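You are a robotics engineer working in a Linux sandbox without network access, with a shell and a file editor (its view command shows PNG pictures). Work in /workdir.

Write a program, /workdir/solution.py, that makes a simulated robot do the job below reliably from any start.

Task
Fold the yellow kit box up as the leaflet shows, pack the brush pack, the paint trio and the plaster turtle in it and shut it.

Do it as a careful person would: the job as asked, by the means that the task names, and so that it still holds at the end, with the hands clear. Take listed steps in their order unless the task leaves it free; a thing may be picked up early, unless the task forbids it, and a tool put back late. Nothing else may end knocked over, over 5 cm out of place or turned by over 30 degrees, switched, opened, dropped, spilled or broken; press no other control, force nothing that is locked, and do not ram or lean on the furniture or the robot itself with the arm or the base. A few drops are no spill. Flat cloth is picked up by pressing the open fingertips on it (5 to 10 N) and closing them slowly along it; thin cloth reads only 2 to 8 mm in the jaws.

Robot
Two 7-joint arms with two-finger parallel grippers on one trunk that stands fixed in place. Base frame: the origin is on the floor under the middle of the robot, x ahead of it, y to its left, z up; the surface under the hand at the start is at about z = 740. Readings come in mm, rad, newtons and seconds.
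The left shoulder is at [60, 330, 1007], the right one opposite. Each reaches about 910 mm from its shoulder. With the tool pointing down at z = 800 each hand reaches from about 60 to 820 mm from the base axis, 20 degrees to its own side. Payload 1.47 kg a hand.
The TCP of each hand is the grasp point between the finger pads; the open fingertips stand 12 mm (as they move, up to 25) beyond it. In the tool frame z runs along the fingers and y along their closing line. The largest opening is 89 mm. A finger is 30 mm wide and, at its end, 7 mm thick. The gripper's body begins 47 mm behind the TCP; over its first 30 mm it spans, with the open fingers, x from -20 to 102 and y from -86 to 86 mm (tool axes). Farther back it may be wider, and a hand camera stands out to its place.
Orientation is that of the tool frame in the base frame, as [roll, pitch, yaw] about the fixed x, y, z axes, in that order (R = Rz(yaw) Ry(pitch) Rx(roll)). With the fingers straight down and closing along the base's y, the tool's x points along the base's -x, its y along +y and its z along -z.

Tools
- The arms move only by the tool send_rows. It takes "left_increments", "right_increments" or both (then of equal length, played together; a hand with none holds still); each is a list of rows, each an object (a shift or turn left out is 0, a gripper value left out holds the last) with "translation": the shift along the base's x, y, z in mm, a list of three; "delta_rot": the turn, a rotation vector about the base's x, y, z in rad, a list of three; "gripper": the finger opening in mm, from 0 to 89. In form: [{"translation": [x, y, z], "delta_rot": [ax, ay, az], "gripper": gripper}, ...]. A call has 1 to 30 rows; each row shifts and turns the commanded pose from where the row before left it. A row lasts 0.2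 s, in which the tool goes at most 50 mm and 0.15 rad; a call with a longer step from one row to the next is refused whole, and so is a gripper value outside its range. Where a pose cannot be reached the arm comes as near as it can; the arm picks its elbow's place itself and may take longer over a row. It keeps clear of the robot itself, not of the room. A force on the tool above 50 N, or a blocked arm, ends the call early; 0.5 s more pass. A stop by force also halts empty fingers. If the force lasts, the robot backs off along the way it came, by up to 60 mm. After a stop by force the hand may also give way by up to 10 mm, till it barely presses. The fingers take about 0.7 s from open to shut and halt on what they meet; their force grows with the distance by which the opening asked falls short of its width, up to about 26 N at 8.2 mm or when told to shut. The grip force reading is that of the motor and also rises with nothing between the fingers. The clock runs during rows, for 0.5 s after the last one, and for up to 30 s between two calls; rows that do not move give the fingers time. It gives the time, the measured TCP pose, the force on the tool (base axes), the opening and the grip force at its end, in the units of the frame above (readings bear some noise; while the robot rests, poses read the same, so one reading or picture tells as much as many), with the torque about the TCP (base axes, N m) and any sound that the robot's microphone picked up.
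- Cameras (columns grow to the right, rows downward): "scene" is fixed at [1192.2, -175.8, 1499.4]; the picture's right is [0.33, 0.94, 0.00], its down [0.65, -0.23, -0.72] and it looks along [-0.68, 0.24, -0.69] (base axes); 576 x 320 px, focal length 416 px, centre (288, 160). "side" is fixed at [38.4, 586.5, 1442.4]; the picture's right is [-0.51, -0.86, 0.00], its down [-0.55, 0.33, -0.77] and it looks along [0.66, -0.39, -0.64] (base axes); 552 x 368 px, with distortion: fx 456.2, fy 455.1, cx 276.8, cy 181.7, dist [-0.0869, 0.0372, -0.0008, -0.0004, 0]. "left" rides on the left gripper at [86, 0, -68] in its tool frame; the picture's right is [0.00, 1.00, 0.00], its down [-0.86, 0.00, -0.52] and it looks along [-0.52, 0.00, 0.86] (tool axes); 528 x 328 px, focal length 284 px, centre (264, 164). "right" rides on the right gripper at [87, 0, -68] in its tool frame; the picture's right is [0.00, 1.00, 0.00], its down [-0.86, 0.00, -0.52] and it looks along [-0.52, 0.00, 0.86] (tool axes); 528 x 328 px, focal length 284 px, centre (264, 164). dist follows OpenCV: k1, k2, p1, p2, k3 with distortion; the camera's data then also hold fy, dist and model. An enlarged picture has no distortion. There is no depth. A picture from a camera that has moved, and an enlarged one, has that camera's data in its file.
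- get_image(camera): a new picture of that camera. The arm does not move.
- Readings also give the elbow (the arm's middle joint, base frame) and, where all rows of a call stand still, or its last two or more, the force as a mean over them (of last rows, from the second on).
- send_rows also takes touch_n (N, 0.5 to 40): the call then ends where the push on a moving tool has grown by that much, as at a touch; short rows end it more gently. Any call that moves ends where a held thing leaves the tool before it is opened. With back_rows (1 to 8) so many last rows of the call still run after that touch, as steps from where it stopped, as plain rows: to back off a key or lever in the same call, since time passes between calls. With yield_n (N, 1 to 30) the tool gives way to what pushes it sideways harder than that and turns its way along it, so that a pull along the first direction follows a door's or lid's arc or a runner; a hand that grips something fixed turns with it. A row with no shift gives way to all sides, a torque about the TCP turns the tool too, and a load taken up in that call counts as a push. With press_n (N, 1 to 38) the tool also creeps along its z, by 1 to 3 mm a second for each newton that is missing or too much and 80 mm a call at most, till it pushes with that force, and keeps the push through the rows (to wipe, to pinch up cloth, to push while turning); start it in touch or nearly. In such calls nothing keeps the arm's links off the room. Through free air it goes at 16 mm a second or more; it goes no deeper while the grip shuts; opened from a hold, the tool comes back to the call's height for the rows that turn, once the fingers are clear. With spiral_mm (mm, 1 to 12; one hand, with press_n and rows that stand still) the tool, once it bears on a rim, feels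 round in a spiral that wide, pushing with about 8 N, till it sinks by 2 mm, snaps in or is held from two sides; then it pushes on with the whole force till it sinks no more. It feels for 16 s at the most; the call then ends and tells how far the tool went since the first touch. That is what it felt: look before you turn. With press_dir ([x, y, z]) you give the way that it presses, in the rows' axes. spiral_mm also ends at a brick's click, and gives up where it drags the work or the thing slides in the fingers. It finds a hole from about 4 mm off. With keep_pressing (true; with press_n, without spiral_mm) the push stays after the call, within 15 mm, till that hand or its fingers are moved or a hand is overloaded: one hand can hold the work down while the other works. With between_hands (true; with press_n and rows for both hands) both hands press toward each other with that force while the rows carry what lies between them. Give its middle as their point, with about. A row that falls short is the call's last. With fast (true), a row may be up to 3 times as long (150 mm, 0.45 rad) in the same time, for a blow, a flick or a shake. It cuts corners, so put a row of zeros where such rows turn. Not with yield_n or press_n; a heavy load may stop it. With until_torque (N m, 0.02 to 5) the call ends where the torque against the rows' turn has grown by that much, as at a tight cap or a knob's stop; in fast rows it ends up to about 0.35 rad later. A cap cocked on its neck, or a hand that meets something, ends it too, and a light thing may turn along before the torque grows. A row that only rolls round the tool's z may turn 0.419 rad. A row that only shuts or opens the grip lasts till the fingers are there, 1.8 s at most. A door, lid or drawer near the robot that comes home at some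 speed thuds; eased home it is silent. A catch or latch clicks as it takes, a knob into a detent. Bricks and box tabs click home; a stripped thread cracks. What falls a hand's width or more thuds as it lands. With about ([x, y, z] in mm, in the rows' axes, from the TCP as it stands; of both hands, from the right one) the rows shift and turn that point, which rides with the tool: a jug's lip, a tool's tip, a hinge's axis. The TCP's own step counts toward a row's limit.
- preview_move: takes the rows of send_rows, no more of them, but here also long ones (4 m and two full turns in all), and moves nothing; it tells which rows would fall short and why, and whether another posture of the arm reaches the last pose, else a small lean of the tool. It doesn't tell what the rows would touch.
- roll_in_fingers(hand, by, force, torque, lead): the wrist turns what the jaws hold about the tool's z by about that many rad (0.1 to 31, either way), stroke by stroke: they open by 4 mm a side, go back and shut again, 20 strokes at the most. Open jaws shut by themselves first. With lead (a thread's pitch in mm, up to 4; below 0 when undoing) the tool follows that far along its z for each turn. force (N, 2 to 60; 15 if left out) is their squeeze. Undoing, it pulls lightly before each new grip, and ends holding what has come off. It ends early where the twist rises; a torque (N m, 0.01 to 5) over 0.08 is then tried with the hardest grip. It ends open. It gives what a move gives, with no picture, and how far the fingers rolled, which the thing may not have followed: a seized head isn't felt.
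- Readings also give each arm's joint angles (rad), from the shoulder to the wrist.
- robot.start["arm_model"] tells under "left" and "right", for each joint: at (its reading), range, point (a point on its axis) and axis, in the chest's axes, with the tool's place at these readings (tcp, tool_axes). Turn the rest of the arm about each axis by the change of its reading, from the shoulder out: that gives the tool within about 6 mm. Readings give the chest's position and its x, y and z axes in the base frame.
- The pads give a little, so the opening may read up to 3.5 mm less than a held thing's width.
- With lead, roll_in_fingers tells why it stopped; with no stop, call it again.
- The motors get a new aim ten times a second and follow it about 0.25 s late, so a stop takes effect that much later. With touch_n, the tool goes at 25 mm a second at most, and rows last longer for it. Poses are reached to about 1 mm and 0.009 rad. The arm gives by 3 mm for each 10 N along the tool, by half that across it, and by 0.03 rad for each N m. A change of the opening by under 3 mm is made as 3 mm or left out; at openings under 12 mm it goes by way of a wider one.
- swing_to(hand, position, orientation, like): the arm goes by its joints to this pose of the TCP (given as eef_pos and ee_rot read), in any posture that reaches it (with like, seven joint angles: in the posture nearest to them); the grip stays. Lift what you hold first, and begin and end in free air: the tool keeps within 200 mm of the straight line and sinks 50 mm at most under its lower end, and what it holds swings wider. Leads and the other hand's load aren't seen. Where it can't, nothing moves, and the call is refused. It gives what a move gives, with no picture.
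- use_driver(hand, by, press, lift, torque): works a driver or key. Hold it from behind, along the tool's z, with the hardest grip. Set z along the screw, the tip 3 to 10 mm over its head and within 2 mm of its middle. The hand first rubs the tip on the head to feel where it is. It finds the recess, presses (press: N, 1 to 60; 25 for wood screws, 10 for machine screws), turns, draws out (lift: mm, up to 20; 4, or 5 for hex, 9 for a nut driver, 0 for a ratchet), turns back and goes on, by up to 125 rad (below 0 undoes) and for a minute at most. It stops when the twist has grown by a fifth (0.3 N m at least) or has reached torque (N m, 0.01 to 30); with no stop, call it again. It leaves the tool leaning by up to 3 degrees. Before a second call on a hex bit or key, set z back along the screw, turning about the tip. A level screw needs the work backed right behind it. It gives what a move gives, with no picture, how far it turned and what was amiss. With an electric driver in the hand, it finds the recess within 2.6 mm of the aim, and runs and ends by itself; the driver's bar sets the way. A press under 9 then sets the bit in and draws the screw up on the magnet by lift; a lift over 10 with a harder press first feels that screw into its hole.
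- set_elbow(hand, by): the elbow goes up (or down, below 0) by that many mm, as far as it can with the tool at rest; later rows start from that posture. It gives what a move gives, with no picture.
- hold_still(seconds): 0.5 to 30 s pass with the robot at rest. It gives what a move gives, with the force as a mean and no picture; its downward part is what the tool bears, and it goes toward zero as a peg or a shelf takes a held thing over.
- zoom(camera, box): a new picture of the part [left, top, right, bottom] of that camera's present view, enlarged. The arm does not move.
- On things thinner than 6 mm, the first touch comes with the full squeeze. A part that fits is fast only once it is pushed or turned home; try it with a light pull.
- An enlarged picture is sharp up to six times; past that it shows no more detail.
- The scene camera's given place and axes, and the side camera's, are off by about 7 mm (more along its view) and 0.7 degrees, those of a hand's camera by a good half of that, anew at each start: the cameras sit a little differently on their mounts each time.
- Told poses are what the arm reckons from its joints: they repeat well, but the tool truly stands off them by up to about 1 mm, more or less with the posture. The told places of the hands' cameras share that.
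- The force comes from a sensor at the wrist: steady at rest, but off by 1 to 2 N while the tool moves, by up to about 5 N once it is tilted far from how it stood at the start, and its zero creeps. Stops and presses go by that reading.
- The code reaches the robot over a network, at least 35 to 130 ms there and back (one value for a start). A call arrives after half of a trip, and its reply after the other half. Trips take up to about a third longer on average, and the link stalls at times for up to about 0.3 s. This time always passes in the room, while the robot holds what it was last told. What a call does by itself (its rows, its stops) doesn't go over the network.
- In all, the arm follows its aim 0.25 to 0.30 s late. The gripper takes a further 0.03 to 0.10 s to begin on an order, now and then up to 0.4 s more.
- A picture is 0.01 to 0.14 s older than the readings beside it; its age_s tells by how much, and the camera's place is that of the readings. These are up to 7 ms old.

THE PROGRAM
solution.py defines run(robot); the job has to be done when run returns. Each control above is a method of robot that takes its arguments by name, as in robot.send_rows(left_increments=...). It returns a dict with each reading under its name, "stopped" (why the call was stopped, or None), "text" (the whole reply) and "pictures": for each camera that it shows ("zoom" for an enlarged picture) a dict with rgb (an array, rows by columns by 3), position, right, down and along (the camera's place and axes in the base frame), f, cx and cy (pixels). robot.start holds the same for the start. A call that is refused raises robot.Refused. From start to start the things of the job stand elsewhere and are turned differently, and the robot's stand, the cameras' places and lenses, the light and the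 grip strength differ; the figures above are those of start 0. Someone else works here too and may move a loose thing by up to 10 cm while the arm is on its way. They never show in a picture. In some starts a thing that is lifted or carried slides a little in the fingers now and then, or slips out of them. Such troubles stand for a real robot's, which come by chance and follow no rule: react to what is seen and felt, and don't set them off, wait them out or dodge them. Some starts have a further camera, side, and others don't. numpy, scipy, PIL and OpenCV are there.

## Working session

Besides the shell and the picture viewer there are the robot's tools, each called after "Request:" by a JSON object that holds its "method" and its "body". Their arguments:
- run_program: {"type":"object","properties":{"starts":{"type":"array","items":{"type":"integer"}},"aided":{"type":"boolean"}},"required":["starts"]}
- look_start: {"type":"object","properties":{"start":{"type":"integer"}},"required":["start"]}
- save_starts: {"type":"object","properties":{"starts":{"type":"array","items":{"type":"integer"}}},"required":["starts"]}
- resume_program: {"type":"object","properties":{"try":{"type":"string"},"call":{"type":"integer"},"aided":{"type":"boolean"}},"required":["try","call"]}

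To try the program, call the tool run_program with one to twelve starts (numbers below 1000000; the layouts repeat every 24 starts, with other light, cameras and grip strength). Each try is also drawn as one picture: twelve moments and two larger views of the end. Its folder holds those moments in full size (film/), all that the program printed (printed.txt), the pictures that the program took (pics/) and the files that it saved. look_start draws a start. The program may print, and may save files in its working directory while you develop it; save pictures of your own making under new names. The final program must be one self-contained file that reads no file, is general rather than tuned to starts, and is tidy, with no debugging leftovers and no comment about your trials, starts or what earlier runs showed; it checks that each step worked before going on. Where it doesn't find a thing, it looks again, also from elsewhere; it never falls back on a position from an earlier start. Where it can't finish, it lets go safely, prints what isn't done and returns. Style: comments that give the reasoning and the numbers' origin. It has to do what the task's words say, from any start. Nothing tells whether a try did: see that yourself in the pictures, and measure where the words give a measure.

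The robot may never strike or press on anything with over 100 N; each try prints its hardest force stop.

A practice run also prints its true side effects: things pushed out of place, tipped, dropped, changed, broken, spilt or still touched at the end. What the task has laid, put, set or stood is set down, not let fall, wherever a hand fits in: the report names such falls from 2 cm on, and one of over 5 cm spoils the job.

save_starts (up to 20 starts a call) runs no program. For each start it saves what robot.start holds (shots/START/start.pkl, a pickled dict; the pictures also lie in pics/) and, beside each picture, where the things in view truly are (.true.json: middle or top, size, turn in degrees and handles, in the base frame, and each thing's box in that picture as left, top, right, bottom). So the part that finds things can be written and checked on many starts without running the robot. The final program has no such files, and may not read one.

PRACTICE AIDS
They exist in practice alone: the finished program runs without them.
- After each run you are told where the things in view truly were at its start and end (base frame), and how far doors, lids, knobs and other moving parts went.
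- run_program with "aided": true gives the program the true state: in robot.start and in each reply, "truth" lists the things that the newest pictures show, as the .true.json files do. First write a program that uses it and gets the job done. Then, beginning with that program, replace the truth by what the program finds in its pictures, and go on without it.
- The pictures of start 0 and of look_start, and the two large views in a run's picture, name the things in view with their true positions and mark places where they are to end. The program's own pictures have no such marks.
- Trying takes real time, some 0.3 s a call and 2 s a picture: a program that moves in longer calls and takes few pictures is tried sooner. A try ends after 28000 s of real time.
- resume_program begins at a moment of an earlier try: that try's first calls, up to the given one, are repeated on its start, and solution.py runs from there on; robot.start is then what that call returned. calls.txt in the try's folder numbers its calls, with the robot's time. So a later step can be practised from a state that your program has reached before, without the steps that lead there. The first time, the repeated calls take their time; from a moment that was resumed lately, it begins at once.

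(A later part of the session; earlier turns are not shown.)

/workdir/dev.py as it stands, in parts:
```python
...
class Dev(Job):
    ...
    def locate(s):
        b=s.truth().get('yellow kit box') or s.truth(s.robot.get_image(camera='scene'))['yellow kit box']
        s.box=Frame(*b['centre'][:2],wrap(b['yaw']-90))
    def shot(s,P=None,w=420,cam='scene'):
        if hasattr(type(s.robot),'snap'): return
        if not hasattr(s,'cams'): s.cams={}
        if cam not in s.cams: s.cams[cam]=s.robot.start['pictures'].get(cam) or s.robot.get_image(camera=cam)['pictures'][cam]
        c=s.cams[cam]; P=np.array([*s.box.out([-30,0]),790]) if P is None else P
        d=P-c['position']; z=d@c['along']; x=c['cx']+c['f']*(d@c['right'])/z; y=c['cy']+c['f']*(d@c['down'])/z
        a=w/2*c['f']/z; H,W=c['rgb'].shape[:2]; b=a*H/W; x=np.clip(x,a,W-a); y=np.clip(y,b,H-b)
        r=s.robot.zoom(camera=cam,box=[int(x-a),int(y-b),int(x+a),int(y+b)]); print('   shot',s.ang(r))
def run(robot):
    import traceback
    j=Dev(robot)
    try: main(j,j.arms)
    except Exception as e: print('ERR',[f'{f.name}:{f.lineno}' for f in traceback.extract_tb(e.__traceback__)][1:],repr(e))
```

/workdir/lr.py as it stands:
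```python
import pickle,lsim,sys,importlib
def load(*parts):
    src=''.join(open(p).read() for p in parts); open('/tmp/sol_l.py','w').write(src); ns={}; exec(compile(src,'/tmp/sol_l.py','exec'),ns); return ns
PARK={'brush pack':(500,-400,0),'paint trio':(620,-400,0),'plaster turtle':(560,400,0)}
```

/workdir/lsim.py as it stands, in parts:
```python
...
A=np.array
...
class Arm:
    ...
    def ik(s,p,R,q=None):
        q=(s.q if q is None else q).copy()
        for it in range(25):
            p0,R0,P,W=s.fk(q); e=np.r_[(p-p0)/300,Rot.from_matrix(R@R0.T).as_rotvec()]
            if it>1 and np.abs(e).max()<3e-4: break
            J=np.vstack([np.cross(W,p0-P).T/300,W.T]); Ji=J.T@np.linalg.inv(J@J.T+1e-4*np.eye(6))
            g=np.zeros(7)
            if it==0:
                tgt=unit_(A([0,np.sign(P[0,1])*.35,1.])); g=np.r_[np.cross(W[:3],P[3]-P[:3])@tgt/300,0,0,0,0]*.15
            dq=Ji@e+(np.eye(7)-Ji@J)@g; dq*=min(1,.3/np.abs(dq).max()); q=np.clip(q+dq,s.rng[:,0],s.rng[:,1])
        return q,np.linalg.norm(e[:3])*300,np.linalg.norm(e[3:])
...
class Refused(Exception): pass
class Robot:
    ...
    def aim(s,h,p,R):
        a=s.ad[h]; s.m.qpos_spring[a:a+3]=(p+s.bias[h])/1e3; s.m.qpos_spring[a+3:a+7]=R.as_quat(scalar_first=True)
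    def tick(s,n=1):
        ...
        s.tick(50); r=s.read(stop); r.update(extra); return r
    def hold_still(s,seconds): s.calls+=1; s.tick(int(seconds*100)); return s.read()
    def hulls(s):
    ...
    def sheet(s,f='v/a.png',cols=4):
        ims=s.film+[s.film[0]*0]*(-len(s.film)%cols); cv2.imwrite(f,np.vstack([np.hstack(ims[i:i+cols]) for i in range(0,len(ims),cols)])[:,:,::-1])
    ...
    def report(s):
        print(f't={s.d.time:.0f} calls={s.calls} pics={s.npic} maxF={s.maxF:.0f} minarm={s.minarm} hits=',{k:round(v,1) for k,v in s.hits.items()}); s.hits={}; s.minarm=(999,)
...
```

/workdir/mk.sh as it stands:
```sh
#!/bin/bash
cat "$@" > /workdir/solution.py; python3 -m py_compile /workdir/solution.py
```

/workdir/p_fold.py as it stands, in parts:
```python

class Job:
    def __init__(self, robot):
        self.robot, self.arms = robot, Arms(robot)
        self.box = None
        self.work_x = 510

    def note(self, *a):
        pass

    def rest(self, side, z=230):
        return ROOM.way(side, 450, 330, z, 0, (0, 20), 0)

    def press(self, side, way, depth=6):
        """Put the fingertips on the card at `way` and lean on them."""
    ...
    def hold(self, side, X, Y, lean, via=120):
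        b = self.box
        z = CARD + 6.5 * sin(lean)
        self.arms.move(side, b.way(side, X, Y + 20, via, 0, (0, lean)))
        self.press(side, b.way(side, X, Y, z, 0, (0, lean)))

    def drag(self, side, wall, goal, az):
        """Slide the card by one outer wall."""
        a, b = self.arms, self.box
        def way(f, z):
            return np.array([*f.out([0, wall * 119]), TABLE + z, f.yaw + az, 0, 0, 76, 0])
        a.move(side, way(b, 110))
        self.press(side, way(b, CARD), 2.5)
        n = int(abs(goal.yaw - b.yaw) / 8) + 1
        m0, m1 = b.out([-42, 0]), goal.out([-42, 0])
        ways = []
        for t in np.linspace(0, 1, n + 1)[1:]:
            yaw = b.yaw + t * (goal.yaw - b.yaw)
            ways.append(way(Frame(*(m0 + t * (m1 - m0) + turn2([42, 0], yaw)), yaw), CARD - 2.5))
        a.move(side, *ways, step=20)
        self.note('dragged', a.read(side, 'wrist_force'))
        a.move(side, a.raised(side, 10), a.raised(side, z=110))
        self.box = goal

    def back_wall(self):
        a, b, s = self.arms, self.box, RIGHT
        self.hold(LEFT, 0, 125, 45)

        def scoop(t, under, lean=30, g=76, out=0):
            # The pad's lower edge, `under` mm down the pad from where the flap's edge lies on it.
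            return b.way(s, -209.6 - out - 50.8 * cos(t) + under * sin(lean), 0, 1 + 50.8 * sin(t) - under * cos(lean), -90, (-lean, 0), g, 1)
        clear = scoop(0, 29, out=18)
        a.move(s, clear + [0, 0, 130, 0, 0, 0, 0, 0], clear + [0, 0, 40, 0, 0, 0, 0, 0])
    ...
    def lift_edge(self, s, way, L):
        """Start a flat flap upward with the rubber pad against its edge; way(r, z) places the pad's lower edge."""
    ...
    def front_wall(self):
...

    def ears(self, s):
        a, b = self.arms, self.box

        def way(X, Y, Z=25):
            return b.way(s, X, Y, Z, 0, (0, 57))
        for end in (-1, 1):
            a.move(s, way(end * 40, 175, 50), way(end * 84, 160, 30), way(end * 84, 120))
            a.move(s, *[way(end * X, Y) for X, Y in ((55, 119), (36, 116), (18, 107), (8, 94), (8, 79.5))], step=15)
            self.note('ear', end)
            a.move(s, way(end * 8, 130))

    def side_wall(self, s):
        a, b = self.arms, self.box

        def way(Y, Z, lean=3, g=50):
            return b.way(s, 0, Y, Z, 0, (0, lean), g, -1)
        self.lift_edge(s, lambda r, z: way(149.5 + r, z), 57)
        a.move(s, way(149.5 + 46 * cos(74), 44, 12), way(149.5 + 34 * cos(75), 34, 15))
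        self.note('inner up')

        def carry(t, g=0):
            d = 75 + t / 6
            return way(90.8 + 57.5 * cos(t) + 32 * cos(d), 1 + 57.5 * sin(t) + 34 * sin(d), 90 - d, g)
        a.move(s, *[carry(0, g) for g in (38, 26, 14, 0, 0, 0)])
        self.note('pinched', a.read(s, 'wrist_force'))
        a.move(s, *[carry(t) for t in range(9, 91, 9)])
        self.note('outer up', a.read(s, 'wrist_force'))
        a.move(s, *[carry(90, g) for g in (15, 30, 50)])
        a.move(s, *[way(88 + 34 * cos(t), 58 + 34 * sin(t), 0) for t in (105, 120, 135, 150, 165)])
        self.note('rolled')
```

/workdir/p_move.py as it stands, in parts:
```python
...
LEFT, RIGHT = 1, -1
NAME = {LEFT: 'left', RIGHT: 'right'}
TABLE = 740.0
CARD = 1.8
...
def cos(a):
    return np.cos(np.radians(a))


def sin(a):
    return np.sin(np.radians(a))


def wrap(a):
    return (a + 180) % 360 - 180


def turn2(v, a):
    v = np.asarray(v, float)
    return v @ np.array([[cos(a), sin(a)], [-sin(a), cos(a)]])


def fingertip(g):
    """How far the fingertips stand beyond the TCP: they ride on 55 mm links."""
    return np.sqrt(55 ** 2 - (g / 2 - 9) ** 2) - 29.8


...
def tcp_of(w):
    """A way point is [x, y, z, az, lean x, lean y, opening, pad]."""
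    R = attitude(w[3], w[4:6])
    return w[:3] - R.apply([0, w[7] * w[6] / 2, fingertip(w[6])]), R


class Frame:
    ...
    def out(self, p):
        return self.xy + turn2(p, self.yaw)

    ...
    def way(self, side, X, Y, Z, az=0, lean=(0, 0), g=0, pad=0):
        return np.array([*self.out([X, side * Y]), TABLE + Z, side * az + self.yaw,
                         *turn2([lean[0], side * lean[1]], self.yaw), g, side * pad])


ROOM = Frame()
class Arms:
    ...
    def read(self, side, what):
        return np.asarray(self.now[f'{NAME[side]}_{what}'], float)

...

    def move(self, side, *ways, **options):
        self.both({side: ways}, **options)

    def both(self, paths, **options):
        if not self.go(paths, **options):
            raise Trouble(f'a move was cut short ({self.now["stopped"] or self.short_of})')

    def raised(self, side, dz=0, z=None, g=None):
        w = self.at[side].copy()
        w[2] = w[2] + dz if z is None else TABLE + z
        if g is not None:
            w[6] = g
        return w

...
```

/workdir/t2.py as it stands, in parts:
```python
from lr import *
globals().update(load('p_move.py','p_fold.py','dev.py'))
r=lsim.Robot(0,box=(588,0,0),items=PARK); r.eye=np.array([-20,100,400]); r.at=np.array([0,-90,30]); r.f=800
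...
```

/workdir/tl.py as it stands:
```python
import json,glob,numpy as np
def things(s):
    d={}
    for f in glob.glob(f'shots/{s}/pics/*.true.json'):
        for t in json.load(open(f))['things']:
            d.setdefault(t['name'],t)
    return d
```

```bash
cd /workdir
python3 - <<'E'
s=open('p_fold.py').read()
i=s.index("    def drag("); j=s.index("    def back_wall")
s=s[:i]+'''    def stroke(self, goal):
        """Slide and turn the flat blank toward `goal`, with a fingertip of each hand on it."""
        a, b = self.arms, self.box
        want = wrap(goal.yaw - b.yaw)
        best = None
        for pair in SPOTS + [p[::-1] for p in SPOTS]:
            d = b.out(pair[0]) - b.out(pair[1])
            axis = wrap(np.degrees(np.arctan2(d[1], d[0])) - 90)
            turn = np.clip(axis + want, -55, 55) - axis
            score = abs(want - turn) + .05 * max(abs(axis), abs(axis + turn))
            if abs(axis) <= 55 and (best is None or score < best[0]):
                best = score, pair, turn
        _, pair, turn = best
        m0, m1 = b.out(MIDDLE), goal.out(MIDDLE)
        if abs(want - turn) > 1:
            m1 = m1 - [45, 0]
        frames = [Frame(*(m0 + t * (m1 - m0) - turn2(MIDDLE, b.yaw + t * turn)), b.yaw + t * turn) for t in np.linspace(0, 1, 9)]
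        ways = {}
        for s, spot in zip((LEFT, RIGHT), pair):
            line = np.array([f.out(spot) for f in frames])
            far = np.linalg.norm(line - [60, s * 330], axis=1).max()
            lean = np.array([-np.clip((far - 600) / 7, 0, 25), s * 15])
            low = CARD + 13 * sin(-lean[0]) + 6.5 * sin(15)
            ways[s] = [np.array([*p, TABLE + low - 3, 0, *lean, 0, 0]) for p in line]
        up = np.array([0, 0, 1, 0, 0, 0, 0, 0])
        a.both({s: [w[0] + 110 * up, w[0] + 14 * up] for s, w in ways.items()})
        a.both({s: w[:1] for s, w in ways.items()}, step=9)
        self.note('press', a.read(LEFT, 'wrist_force'), a.read(RIGHT, 'wrist_force'), pair, turn)
        a.both({s: w[1:] for s, w in ways.items()}, step=11)
        a.both({s: [w[-1] + 12 * up, w[-1] + 110 * up] for s, w in ways.items()})
        self.box = frames[-1]
        self.note('stroke', self.box.xy, self.box.yaw)

'''+s[j:]
s=s.replace("class Job:","MIDDLE = np.array([-42., 0.])\nSPOTS = [((0, 125), (0, -125)), ((78, 110), (-162, -103)), ((78, -110), (-162, 103)), ((82, 0), (-232, 0))]\n\n\nclass Job:")
s=s.replace("self.press(side, b.way(side, X, Y, z, 0, (0, lean)))","self.press(side, b.way(side, X, Y, z, 0, (0, lean)), 9)")
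s=s.replace("return ROOM.way(side, 450, 330, z, 0, (0, 20), 0)","return ROOM.way(side, 430, 380, z, 0, (0, 20), 0)")
open('p_fold.py','w').write(s)
E
cat > e7.py <<'E'
def main(j,a):
    n0=j.note
    def note(*x):
        n0(*x)
        if x[0] in('tuck up','back over','back done','front done','ear','lifted','inner up','outer up','rolled'): j.shot()
    j.note=note
    a.both({s:[j.rest(s)] for s in NAME}); j.locate(); j.shot(w=600)
    for k in range(4):
        G=Frame(588,0,0); j.stroke(G); j.locate()
        if abs(j.box.yaw)<3 and abs(j.box.xy[0]-588)<5: break
    a.move(RIGHT,j.rest(RIGHT))
    j.back_wall(); j.note('back done')
    j.locate()
    j.front_wall(); j.note('front done')
    a.both({LEFT:[a.raised(LEFT,20),a.raised(LEFT,80)],RIGHT:[j.rest(RIGHT,150)]}); j.locate()
    j.hold(LEFT,0,125,45,60); j.ears(RIGHT); j.note('ears'); j.locate()
    j.side_wall(RIGHT)
E
cat > t1.py <<'E'
from lr import *
globals().update(load('p_move.py','p_fold.py','dev.py','e7.py'))
r=lsim.Robot(7,items=PARK); r.eye=np.array([200,-500,250])
run(r); r.report()
E
python3 t1.py | head -12; ./mk.sh p_move.py p_fold.py dev.py e7.py
```

```text
9 press [-0.4 -0.8  5.6] [ 1.  -0.1 11.5] ((82, 0), (-232, 0)) -109.0 |  box=[548.0, 30.0, 740.9],144.0,0.1
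20 stroke [535.4  24.1] 35.0 |  box=[505.0, 34.4, 740.8],48.6,0.0
23 press [0.2 0.  8.1] [0.5 0.2 9.6] ((78, 110), (-162, -103)) -48.599999999999994 |  box=[505.0, 34.5, 740.9],48.6,0.1
29 stroke [588.   0.] 0.0 |  box=[579.9, -1.8, 740.8],5.6,0.0
32 press [-0.2  0.2  7.9] [ 0.3 -0.1  9.9] ((0, 125), (0, -125)) -5.599999999999994 |  box=[579.9, -1.8, 740.9],5.6,0.0
36 stroke [588.   0.] 0.0 |  box=[586.7, -0.4, 740.8],1.4,0.0
41 press [-0.1  0.8 26.4] |  box=[586.7, -0.5, 740.9],1.4,0.0
ERR ['main:360', 'back_wall:237', 'move:142', 'both:146'] Trouble("a move was cut short (['right hand out of reach: row 10 short 0 0.04 q=[-1.4 -0.1  2.4  2.2  2.6 -0.6 -3. ] p=[355. -72. 894.]'])")
t=44 calls=19 pics=0 maxF=21 minarm=(np.float64(189.7613930774213), 'body', 'body', 11) hits= {}
```

```bash
cd /workdir && python3 - <<'E'
import pickle,numpy as np
np.set_printoptions(precision=2,suppress=True,linewidth=200)
for s in range(24):
    st=pickle.load(open(f'shots/{s}/start.pkl','rb'))
    print(s,np.array(st['left_joint angles']),np.round(st['left_eef_pos']),np.array(st['right_joint angles']),np.round(st['right_eef_pos']),np.round(st['chest position'][2]))
m=st['arm_model']
for h in m: print(h,np.array(m[h]['range']).T,np.array(m[h]['axis']),np.array(m[h]['point']))
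E
```

```text
0 [ 0.67 -0.3  -0.27  2.23 -0.09  1.21 -2.7 ] [ 422.  189. 1006.] [ 1.45 -0.39 -0.88  2.1  -0.3   1.31 -2.45] [ 433. -161. 1026.] 1007.0
1 [ 0.66 -0.16 -0.3   2.15 -0.05  1.14 -2.76] [463. 190. 985.] [ 1.46 -0.35 -0.91  2.17 -0.29  1.2  -2.46] [ 436. -156.  993.] 1007.0
2 [ 0.81 -0.17 -0.31  2.03 -0.05  1.28 -2.62] [ 442.  135. 1034.] [ 1.77 -0.53 -1.48  1.83 -0.54  1.39 -2.73] [ 546. -331. 1019.] 1007.0
3 [ 0.71 -0.13 -0.2   2.04 -0.03  1.22 -2.62] [ 447.  121. 1014.] [ 1.35 -0.65 -0.81  2.22 -0.46  1.43 -2.41] [ 404. -226. 1035.] 1007.0
4 [ 0.5  -0.08  0.03  2.03  0.    1.19 -2.62] [ 452.  104. 1001.] [ 1.35 -0.66 -0.76  2.1  -0.44  1.56 -2.42] [ 400. -233. 1082.] 1007.0
5 [ 0.44  0.16  0.28  1.55 -0.04  1.44 -2.42] [ 463.   -4. 1072.] [-1.07 -0.68  0.73  2.18  0.44  1.5   2.65] [ 405. -347. 1060.] 1007.0
6 [ 0.7  -0.16 -0.22  2.09 -0.04  1.2  -2.64] [ 442.  135. 1007.] [ 1.39 -0.62 -0.78  2.07 -0.42  1.54 -2.42] [ 407. -220. 1082.] 1007.0
7 [ 0.77 -0.31 -0.13  2.05 -0.04  1.4  -2.49] [ 377.  106. 1073.] [ 1.45 -0.37 -0.91  2.18 -0.31  1.22 -2.45] [ 434. -161.  995.] 1007.0
8 [ 0.57 -0.11  0.16  1.84  0.01  1.41 -2.41] [ 390.   29. 1078.] [-1.33 -0.41  0.83  2.18  0.32  1.26  2.5 ] [ 431. -474. 1010.] 1007.0
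9 [ 0.16  0.09  0.2   1.92 -0.02  1.13 -2.77] [528. 157. 973.] [ 1.71 -0.75 -1.17  2.14 -0.69  1.4  -2.34] [ 463. -235.  988.] 1007.0
10 [ 0.1   0.13  0.43  1.71 -0.06  1.31 -2.61] [ 513.   85. 1029.] [-0.99 -0.59  0.7   2.16  0.37  1.47  2.72] [ 414. -351. 1062.] 1007.0
11 [ 0.69 -0.28 -0.25  2.08 -0.07  1.33 -2.68] [ 428.  175. 1051.] [ 0.35 -0.04  0.09  1.93  0.    1.25 -2.7 ] [ 482. -130. 1022.] 1007.0
12 [ 1.06 -0.35 -0.37  2.04 -0.13  1.43 -2.42] [ 376.  112. 1081.] [ 1.63 -0.78 -1.    2.1  -0.63  1.54 -2.33] [ 437. -237. 1040.] 1007.0
13 [ 1.07 -0.44 -0.4   2.11 -0.17  1.44 -2.42] [ 366.  138. 1076.] [ 1.56 -0.62 -1.14  2.04 -0.56  1.42 -2.54] [ 479. -277. 1024.] 1007.0
14 [ 0.67 -0.33 -0.27  2.23 -0.09  1.23 -2.7 ] [ 419.  195. 1010.] [ 0.82 -0.14 -0.32  2.11 -0.05  1.17 -2.62] [ 444. -130.  994.] 1007.0
15 [ 0.67 -0.36 -0.28  2.2  -0.1   1.29 -2.71] [ 415.  205. 1030.] [ 1.44 -0.41 -0.9   2.17 -0.34  1.26 -2.44] [ 431. -170. 1005.] 1007.0
16 [ 0.49 -0.09  0.03  1.97  0.    1.26 -2.62] [ 451.  104. 1027.] [ 1.64 -0.78 -0.98  2.   -0.62  1.63 -2.36] [ 442. -252. 1073.] 1007.0
17 [ 0.7  -0.24 -0.24  2.01 -0.06  1.36 -2.67] [ 434.  162. 1064.] [ 1.68 -0.71 -0.99  1.96 -0.58  1.62 -2.35] [ 444. -228. 1082.] 1007.0
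18 [ 1.87 -0.54 -1.37  2.04 -0.56  1.27 -2.42] [495. 201. 978.] [ 1.41 -0.52 -0.87  2.21 -0.4   1.3  -2.42] [ 420. -192. 1010.] 1007.0
19 [ 0.47 -0.02  0.09  2.04  0.    1.12 -2.59] [455.  85. 975.] [ 1.06 -0.63 -0.76  2.15 -0.42  1.48 -2.7 ] [ 418. -321. 1058.] 1007.0
20 [ 0.67 -0.34 -0.27  2.23 -0.09  1.23 -2.7 ] [ 418.  198. 1013.] [ 1.4  -0.58 -0.82  2.15 -0.42  1.43 -2.41] [ 414. -206. 1046.] 1007.0
21 [ 0.38  0.01  0.09  1.78  0.    1.35 -2.67] [ 490.  112. 1054.] [ 1.38 -0.62 -0.78  2.07 -0.42  1.55 -2.42] [ 406. -222. 1082.] 1007.0
22 [ 0.09  0.14  0.44  1.8  -0.07  1.21 -2.6 ] [512.  85. 995.] [ 1.33 -0.66 -0.77  2.16 -0.44  1.5  -2.42] [ 401. -232. 1059.] 1007.0
23 [ 1.06 -0.37 -0.38  2.07 -0.14  1.42 -2.42] [ 374.  118. 1075.] [ 1.35 -0.63 -0.76  2.11 -0.42  1.52 -2.43] [ 405. -225. 1074.] 1007.0
left [[-3.05 -2.02 -3.05 -0.05 -3.05 -1.66 -3.05]
 [ 3.05  2.06  3.05  3.16  3.05  3.11  3.05]] [[ 0.    0.   -1.  ]
 [ 0.87  0.49  0.  ]
 [ 0.18 -0.32 -0.93]
 [ 0.64  0.76 -0.14]
 [-0.74  0.66  0.15]
 [ 0.66  0.75 -0.  ]
 [ 0.    0.    1.  ]] [[ 60.  330.    0. ]
 [ 60.  330.    0. ]
 [  8.  423.2 272.9]
 [ 47.2 393.1 290.6]
 [316.4 169.  314.9]
 [316.4 169.  314.9]
 [373.3 118.6 218. ]]
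right [[-3.05 -2.02 -3.05 -0.05 -3.05 -1.66 -3.05]
 [ 3.05  2.06  3.05  3.16  3.05  3.11  3.05]] [[ 0.    0.    1.  ]
 [-0.98  0.22  0.  ]
 [-0.13 -0.57  0.81]
 [-0.58  0.7   0.41]
 [ 0.76  0.65 -0.05]
 [-0.65  0.76 -0.  ]
 [ 0.   -0.   -1.  ]] [[  60.  -330.     0. ]
 [  60.  -330.     0. ]
 [  22.4 -497.8  237.2]
 [  64.6 -475.9  259.4]
 [ 346.9 -274.1  313.2]
 [ 346.9 -274.1  313.2]
 [ 404.5 -224.4  216.3]]
```

```bash
cd /workdir && python3 - <<'E'
s=open('lsim.py').read()
s=s.replace("    def hold_still(s","""    def swing_to(s,hand,position,orientation,like=None):
        R=Rot.from_euler('xyz',orientation); p=A(position,float); q=A(like,float); s.calls+=1
        for k in range(3): q,ep,er=s.arm[hand].ik(p,R.as_matrix(),q)
        if ep>2: raise Refused('swing')
        s.arm[hand].q=q; p0,R0=s.cmd[hand]; rv=(R*R0.inv()).as_rotvec()
        for k in np.linspace(0,1,300): s.cmd[hand]=(p0+k*(p-p0),Rot.from_rotvec(rv*k)*R0); s.aim(hand,*s.cmd[hand]); s.tick()
        s.tick(50); return s.read()
    def hold_still(s""")
s=s.replace("np.sign(P[0,1])*.35,1.])); g=np.r_[np.cross(W[:3],P[3]-P[:3])@tgt/300,0,0,0,0]*.15","np.sign(P[0,1])*.1,1.])); g=np.r_[np.cross(W[:3],P[3]-P[:3])@tgt/300,0,0,0,0]*.1-.03*q*[0,0,1,0,1,0,0]")
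open('lsim.py','w').write(s)
s=open('p_move.py').read()
s=s.replace("    def move(self, side","""    def swing(self, side, way):
        p, R = tcp_of(way)
        self.now = self.robot.swing_to(hand=NAME[side], position=p.tolist(), orientation=R.as_euler('xyz').tolist(),
                                       like=[0, -0.2, 0, 1.9, 0, 1.3, 0])
        self.at[side], self.aim[side] = np.r_[way[:6], self.at[side][6:]], (p, R)
        self.at[side][:3] = p + R.apply([0, 0, fingertip(self.at[side][6])])

    def move(self, side""")
open('p_move.py','w').write(s)
E
sed -i 's/a.both({s:\[j.rest(s)\] for s in NAME}); j.locate(); j.shot(w=600)/[a.swing(s,j.rest(s)) for s in NAME]; j.locate(); j.shot(w=600)/' e7.py
sed -i "s/^        n0(\*x)/        n0(*x)\n        if x[0] in('at tuck','back over','lifted','ear'): print('   q',np.round(a.read(LEFT,'joint angles'),1),np.round(a.read(RIGHT,'joint angles'),1))/" e7.py
python3 t1.py | cut -c1-170 | sed -n '7,60p'; ./mk.sh p_move.py p_fold.py dev.py e7.py
```

```text
43 press [ 0.3  1.1 26.7] |  box=[586.8, -0.4, 740.9],1.3,0.0
48 at tuck [-0.1 -0.1  0.3] |  box=[586.7, -0.6, 740.9],1.3,0.1
   q [-0.2  0.7  0.3  1.9  1.   0.7 -0.7] [-1.1 -0.6  2.2  2.6  0.1 -0.  -0.5]
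50 tuck up [-1.2 -0.4 -0. ] | Tk=62 box=[586.9, -0.6, 741.0],1.4,0.1
52 pinched [ 1.4  1.3 -0.1] 1.4240280899249507 | Tk=59 box=[586.2, -0.9, 740.9],1.2,0.0
56 pulled [ 3.7  3.  -2.5] | B=28 Lid=3 Tk=29 box=[511.8, -1.4, 741.0],1.1,0.1
59 back over [ 0.4 -0.9  1.3] | B=110 Lid=14 Tk=-29 box=[512.5, -1.7, 741.3],1.3,0.3
   q [-0.2  0.5  0.4  2.2  1.1  0.7 -0.9] [-0.   0.6  0.8  1.5 -0.4  1.3 -0.7]
61 back return [-0.1 -0.  -1.5] | B=87 Lid=3 box=[512.7, -1.9, 741.4],1.4,0.3
66 back done | B=86 Tk=-6 box=[512.9, -1.9, 740.9],1.4,0.1
69 press [ 1.9  0.8 27.8] | LBe=-87 RBe=-88 B=150 Lid=-86 RW=-12 Tk=-6 box=[493.4, -9.3, 740.9],-0.7,0.1
73 down [-0.1 -0.1  1.7] | LBe=-65 RBe=-65 B=127 Lid=-69 Tk=-7 box=[493.3, -9.3, 740.9],-0.7,0.1
74 at edge [ 0.3 -0.1  1.9] | LBe=-65 RBe=-65 B=127 Lid=-69 Tk=-7 box=[493.3, -9.3, 740.9],-0.7,0.1
78 lifted [ 0. -0.  0.] | LBe=-65 RBe=-65 B=127 Lid=-69 Tk=-7 box=[493.3, -9.3, 740.9],-0.7,0.1
   q [-0.1  0.5  0.4  2.2  1.   0.4 -0.5] [ 0.4  0.6  0.1  1.7 -0.   0.9  2.1]
79 front over [ 0.1 -0.1 -0.1] | LBe=-65 RBe=-65 B=127 Lid=-69 Tk=-7 box=[493.3, -9.3, 740.9],-0.7,0.1
80 front done | LBe=-65 RBe=-65 B=127 Lid=-69 Tk=-7 box=[493.3, -9.3, 740.9],-0.7,0.1
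86 press [-0.2  1.2 27.3] | LBe=-65 RBe=-65 B=127 Lid=-69 Tk=-7 box=[493.3, -9.3, 740.9],-0.7,0.1
91 ear -1 | LBe=-65 RBe=-65 B=127 Lid=-69 Tk=-7 box=[493.3, -9.4, 740.9],-0.7,0.0
   q [-0.2  0.5  0.4  2.2  1.1  0.7 -0.9] [ 0.   0.5  0.1  2.3  1.4  1.  -1.1]
96 ear 1 | LBe=-65 RBe=-65 B=127 Lid=-69 Tk=-7 box=[493.3, -9.4, 741.0],-0.7,0.1
   q [-0.2  0.5  0.4  2.2  1.1  0.7 -0.9] [-0.1  0.5  0.2  2.2  1.3  0.9 -1. ]
96 ears | LBe=-65 RBe=-65 B=127 Lid=-69 Tk=-7 box=[493.3, -9.4, 740.9],-0.7,0.0
100 down [-0.2  0.4  1.8] | LBe=-65 RBe=-65 B=127 Lid=-69 Tk=-7 box=[493.3, -9.5, 740.9],-0.7,0.0
101 at edge [-0.1 -2.3  1.9] | LBe=-65 RBe=-65 B=127 Lid=-69 Tk=-7 box=[493.3, -9.5, 740.9],-0.7,0.0
104 lifted [ 0.  -1.6  2.3] | LBe=-65 RBe=-65 B=127 LO=66 LT=-61 LI=-7 Lid=-69 Tk=-7 box=[493.3, -9.1, 740.8],-0.7,0.0
   q [-0.2  0.5  0.4  2.2  1.1  0.7 -0.9] [0.3 0.2 0.1 2.3 0.1 0.6 0.3]
105 inner up | RFe=2 LBe=-68 RBe=-65 B=124 LO=78 LT=-103 Lid=-68 LW=3 Tk=-7 box=[493.3, -9.1, 740.9],-0.7,0.1
107 pinched [ 0.1  0.1 -0.2] | LBe=-65 RBe=-65 B=127 LO=52 LT=-81 Lid=-69 Tk=-7 box=[493.3, -9.0, 740.8],-0.7,0.0
109 outer up [ 0.1 -0.3 -0.2] | LBe=-65 RBe=-65 B=127 LO=52 LT=-81 Lid=-69 Tk=-7 box=[493.3, -9.0, 740.8],-0.7,0.0
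112 rolled | LBe=-65 RBe=-65 B=127 LO=52 LT=-81 Lid=-69 Tk=-7 box=[493.3, -9.0, 740.8],-0.7,0.0
t=112 calls=60 pics=0 maxF=29 minarm=(np.float64(77.77302867748654), 'body', 'lump', 40) hits= {('left lump', 'right lid wing'): np.float64(18.8)}
```

```bash
cd /workdir && python3 - <<'E'
s=open('p_fold.py').read()
i=s.index("    def back_wall"); j=s.index("    def ears")
s=s[:i]+'''    def lift_edge(self, s, way, L, pin=True):
        """Start a flat flap upward with the rubber pad against its edge; way(r, z, lean, g) places the pad's lower edge."""
        a, g = self.arms, 76
        lean = 1.2 if pin else 3
        low = -3 if pin else 0
        a.move(s, way(L + 5, 90, lean, g), way(L + 5, 10, lean, g))
        a.move(s, way(L + 5, low, lean, g), step=5)
        self.note('down', a.read(s, 'wrist_force'), a.read(s, 'wrist_torque') * 1000)
        a.move(s, way(L - 2, low, lean, g), step=3)
        self.note('at edge', a.read(s, 'wrist_force'))
        arc = []
        for t in (0, 1.5, 3, 5, 7, 10, 13, 17, 22, 28, 35, 42, 50, 58, 66):
            r = L - 2.5 - min(t, 20) / 12
            if pin:
                lean = 1.2 - .72 * min(t, 7) + .3 * max(t - 17, 0)
                low = -3 * np.clip((13 - t) / 6, 0, 1)
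            arc.append(way(r * cos(t), r * sin(t) + low, lean, g))
        a.move(s, *arc)
        self.note('lifted', a.read(s, 'wrist_force'))

    def back_wall(self):
        a, b, s = self.arms, self.box, RIGHT
        self.hold(LEFT, -150, 60, 40)
        self.lift_edge(s, lambda r, z, lean, g: b.way(s, -209.6 - r, 30, z, 90, (-lean, 0), g, -1), 50.8)

        def carry(wall, g=0, slack=0, tuck=78, at=25):
            # Angles above the table, seen from the robot's side; the fingertips are 25 mm from the tuck's crease.
            X = -52 - (157.6 - slack) * cos(wall) - at * cos(tuck) - sin(tuck)
            Z = 1 + (157.6 - slack) * sin(wall) + at * sin(tuck) - cos(tuck)
            return b.way(s, X, 30, Z, 90, (tuck - 90, 0), g, -1)
        a.move(s, carry(0, 70, at=40), *[carry(0, g) for g in (60, 45, 30, 15, 0, 0, 0)])
        self.note('pinched', a.read(s, 'wrist_force'), a.read(s, 'grip_width'))
        a.move(LEFT, a.raised(LEFT, 20), b.way(LEFT, -130, 170, 50, 0, (0, 45)))
        b.xy[0] = self.work_x
        a.both({s: [carry(8)], LEFT: [b.way(LEFT, 0, 170, 50, 0, (0, 45))]}, step=25)
        self.hold(LEFT, 0, 125, 45, 30)
        self.note('pulled', a.read(s, 'wrist_force'))
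        a.move(s, *[carry(t, 0, .3, max(78, t - 25)) for t in range(14, 123, 6)])
        self.note('back over', a.read(s, 'wrist_force'))
        a.move(s, *[carry(t, 0, .3, t) for t in (110, 100, 90)])
        self.note('back return', a.read(s, 'wrist_force'))
        a.move(s, carry(90, 50, 0, 90) * [1, 1, 1, 1, 1, 1, 1, 0])
        a.both({s: [a.raised(s, 45)], LEFT: [a.raised(LEFT, 20)]})
        a.both({s: [b.way(s, 80, 120, 220, 90)], LEFT: [a.raised(LEFT, 20)]})

    def front_wall(self):
        a, b, s = self.arms, self.box, RIGHT
        self.hold(LEFT, 5, 70, 45, 40)

        def way(r, z, lean=5, g=50):
            return b.way(s, 52 + r, 35, z, 90, (lean, 0), g, 1)
        self.lift_edge(s, way, 55.7)
        a.move(s, *[way(r * cos(t) + sin(t), 1 + r * sin(t) - cos(t)) for t, r in ((76, 49), (86, 44), (96, 44), (106, 44), (114, 44))])
        self.note('front over', a.read(s, 'wrist_force'))
        a.move(s, way(15, 42), way(20, 110))

'''+s[j:]
s=s.replace("self.lift_edge(s, lambda r, z: way(149.5 + r, z), 57)","self.lift_edge(s, lambda r, z, lean, g: way(149.5 + r, z, lean, g), 57, self.pin)")
s=s.replace("        self.work_x = 510\n","        self.work_x = 510\n        self.pin = True\n")
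open('p_fold.py','w').write(s)
E
sed -i 's/588/618/g' e7.py
cat > t1.py <<'E'
from lr import *
globals().update(load('p_move.py','p_fold.py','dev.py','e7.py'))
r=lsim.Robot(7,box=(610,0,5),items=PARK); r.eye=np.array([200,-500,250])
run(r); r.report(); r.film=r.film[-15:]; r.sheet(cols=5)
E
python3 t1.py | cut -c1-170 
```

```text
11 press [-0.   0.1  7.9] [ 0.  -0.1  9.8] ((0, 125), (0, -125)) -5.0 |  box=[610.0, 0.0, 740.8],5.0,0.0
14 stroke [618.   0.] 0.0 |  box=[616.8, 0.1, 740.8],1.2,0.0
20 press [-0.1  1.  27.5] |  box=[616.8, 0.1, 741.0],1.2,0.1
24 down [ 1.1 -0.  12.6] [0. 0. 0.] |  box=[616.8, 0.1, 740.9],1.2,0.0
25 at edge [-10.8  -0.6  12.8] |  box=[617.1, 0.4, 741.0],1.3,0.1
29 lifted [-0.8  0.3  0.6] | Tk=66 box=[618.7, 2.7, 740.9],2.1,0.0
   q [ 0.   0.4  0.4  2.3  1.3  0.5 -0.8] [ 0.3  0.2  0.4  2.4 -0.4  0.5  2.6]
31 pinched [2.  4.7 2.6] 1.4122621299558 | Tk=78 box=[617.6, 0.8, 741.0],1.5,0.1
36 press [-0.   1.1 27.1] | B=3 Lid=8 Tk=67 box=[509.6, -0.8, 740.9],1.2,0.0
36 pulled [-0.3 -0.4 -0.1] | B=3 Lid=8 Tk=67 box=[509.6, -0.8, 740.9],1.2,0.0
40 back over [ 0.3 -0.9  1.3] | B=109 Lid=22 Tk=-33 box=[509.6, -1.1, 740.9],1.3,0.0
   q [-0.1  0.5  0.3  2.2  1.2  0.7 -0.9] [0.5 0.5 0.1 1.5 0.  1.3 2.1]
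42 back return [ 0.2 -1.4  1.7] | B=76 Lid=23 Tk=-8 box=[509.7, -1.2, 741.0],1.3,0.1
44 back done | B=85 Lid=3 Tk=-11 box=[509.7, -1.1, 740.9],1.3,0.1
47 press [ 0.3  1.2 27.2] | B=85 Lid=3 Tk=-11 box=[509.7, -1.2, 740.9],1.3,0.1
49 down [-0.4 -0.1 14.4] [0. 0. 0.] | B=85 Lid=3 Tk=-11 box=[509.7, -1.2, 740.9],1.3,0.1
51 at edge [ 6.7 -0.  14.2] | B=85 Lid=3 Tk=-11 box=[509.5, -1.2, 740.8],1.2,0.1
54 lifted [0.8 0.3 0.6] | F=65 B=85 Lid=3 Tk=-11 box=[508.2, -1.0, 740.9],0.6,0.1
   q [-0.   0.5  0.3  2.2  1.2  0.6 -0.8] [0.4 0.6 0.1 1.6 0.  1.1 2. ]
56 front over [0.3 0.2 0.8] | F=111 B=85 Lid=3 Tk=-11 box=[508.2, -1.1, 740.9],0.6,0.1
57 front done | F=88 B=85 Lid=3 Tk=-11 box=[508.3, -1.1, 740.9],0.6,0.1
63 press [-0.3  1.1 27.1] | F=88 B=85 Lid=3 Tk=-11 box=[508.3, -1.0, 740.9],0.6,0.0
67 ear -1 | LBe=130 F=88 B=72 Lid=5 LW=53 Tk=-11 box=[521.3, 1.5, 740.9],5.8,0.1
   q [-0.1  0.5  0.3  2.2  1.1  0.7 -0.9] [ 0.   0.5  0.1  2.2  1.4  1.  -1. ]
72 ear 1 | LFe=26 LBe=118 F=88 B=78 Lid=7 LW=50 Tk=-11 box=[525.7, 4.2, 741.0],8.1,0.1
   q [-0.1  0.5  0.3  2.2  1.1  0.7 -0.9] [-0.1  0.5  0.2  2.1  1.3  0.9 -1. ]
73 ears | LFe=26 LBe=107 F=88 B=86 Lid=4 LW=31 Tk=-11 box=[525.7, 4.1, 741.0],8.1,0.1
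77 down [-0.   0.1 12. ] [0. 0. 0.] | LFe=26 LBe=107 F=88 B=85 Lid=4 LW=31 Tk=-11 box=[525.7, 4.0, 740.8],8.1,0.0
78 at edge [ 1.2 -8.2 13. ] | LFe=26 LBe=107 F=88 B=85 Lid=4 LW=31 Tk=-11 box=[525.7, 4.1, 740.8],8.1,0.0
81 lifted [ 0.2 -2.8  6. ] | LFe=26 LBe=107 F=88 B=85 LI=67 Lid=4 LW=31 Tk=-11 box=[525.7, 4.5, 740.9],8.1,0.1
   q [-0.1  0.5  0.3  2.2  1.1  0.7 -0.9] [0.2 0.4 0.1 2.  0.2 0.7 0. ]
ERR ['main:372', 'side_wall:310', 'move:149', 'both:153'] Trouble('a move was cut short (force above 50 N (right))')
t=82 calls=49 pics=0 maxF=57 minarm=(np.float64(65.93537089222163), 'body', 'lump', 14) hits= {('right body', 'left lid wing'): np.float64(5.9)}
```

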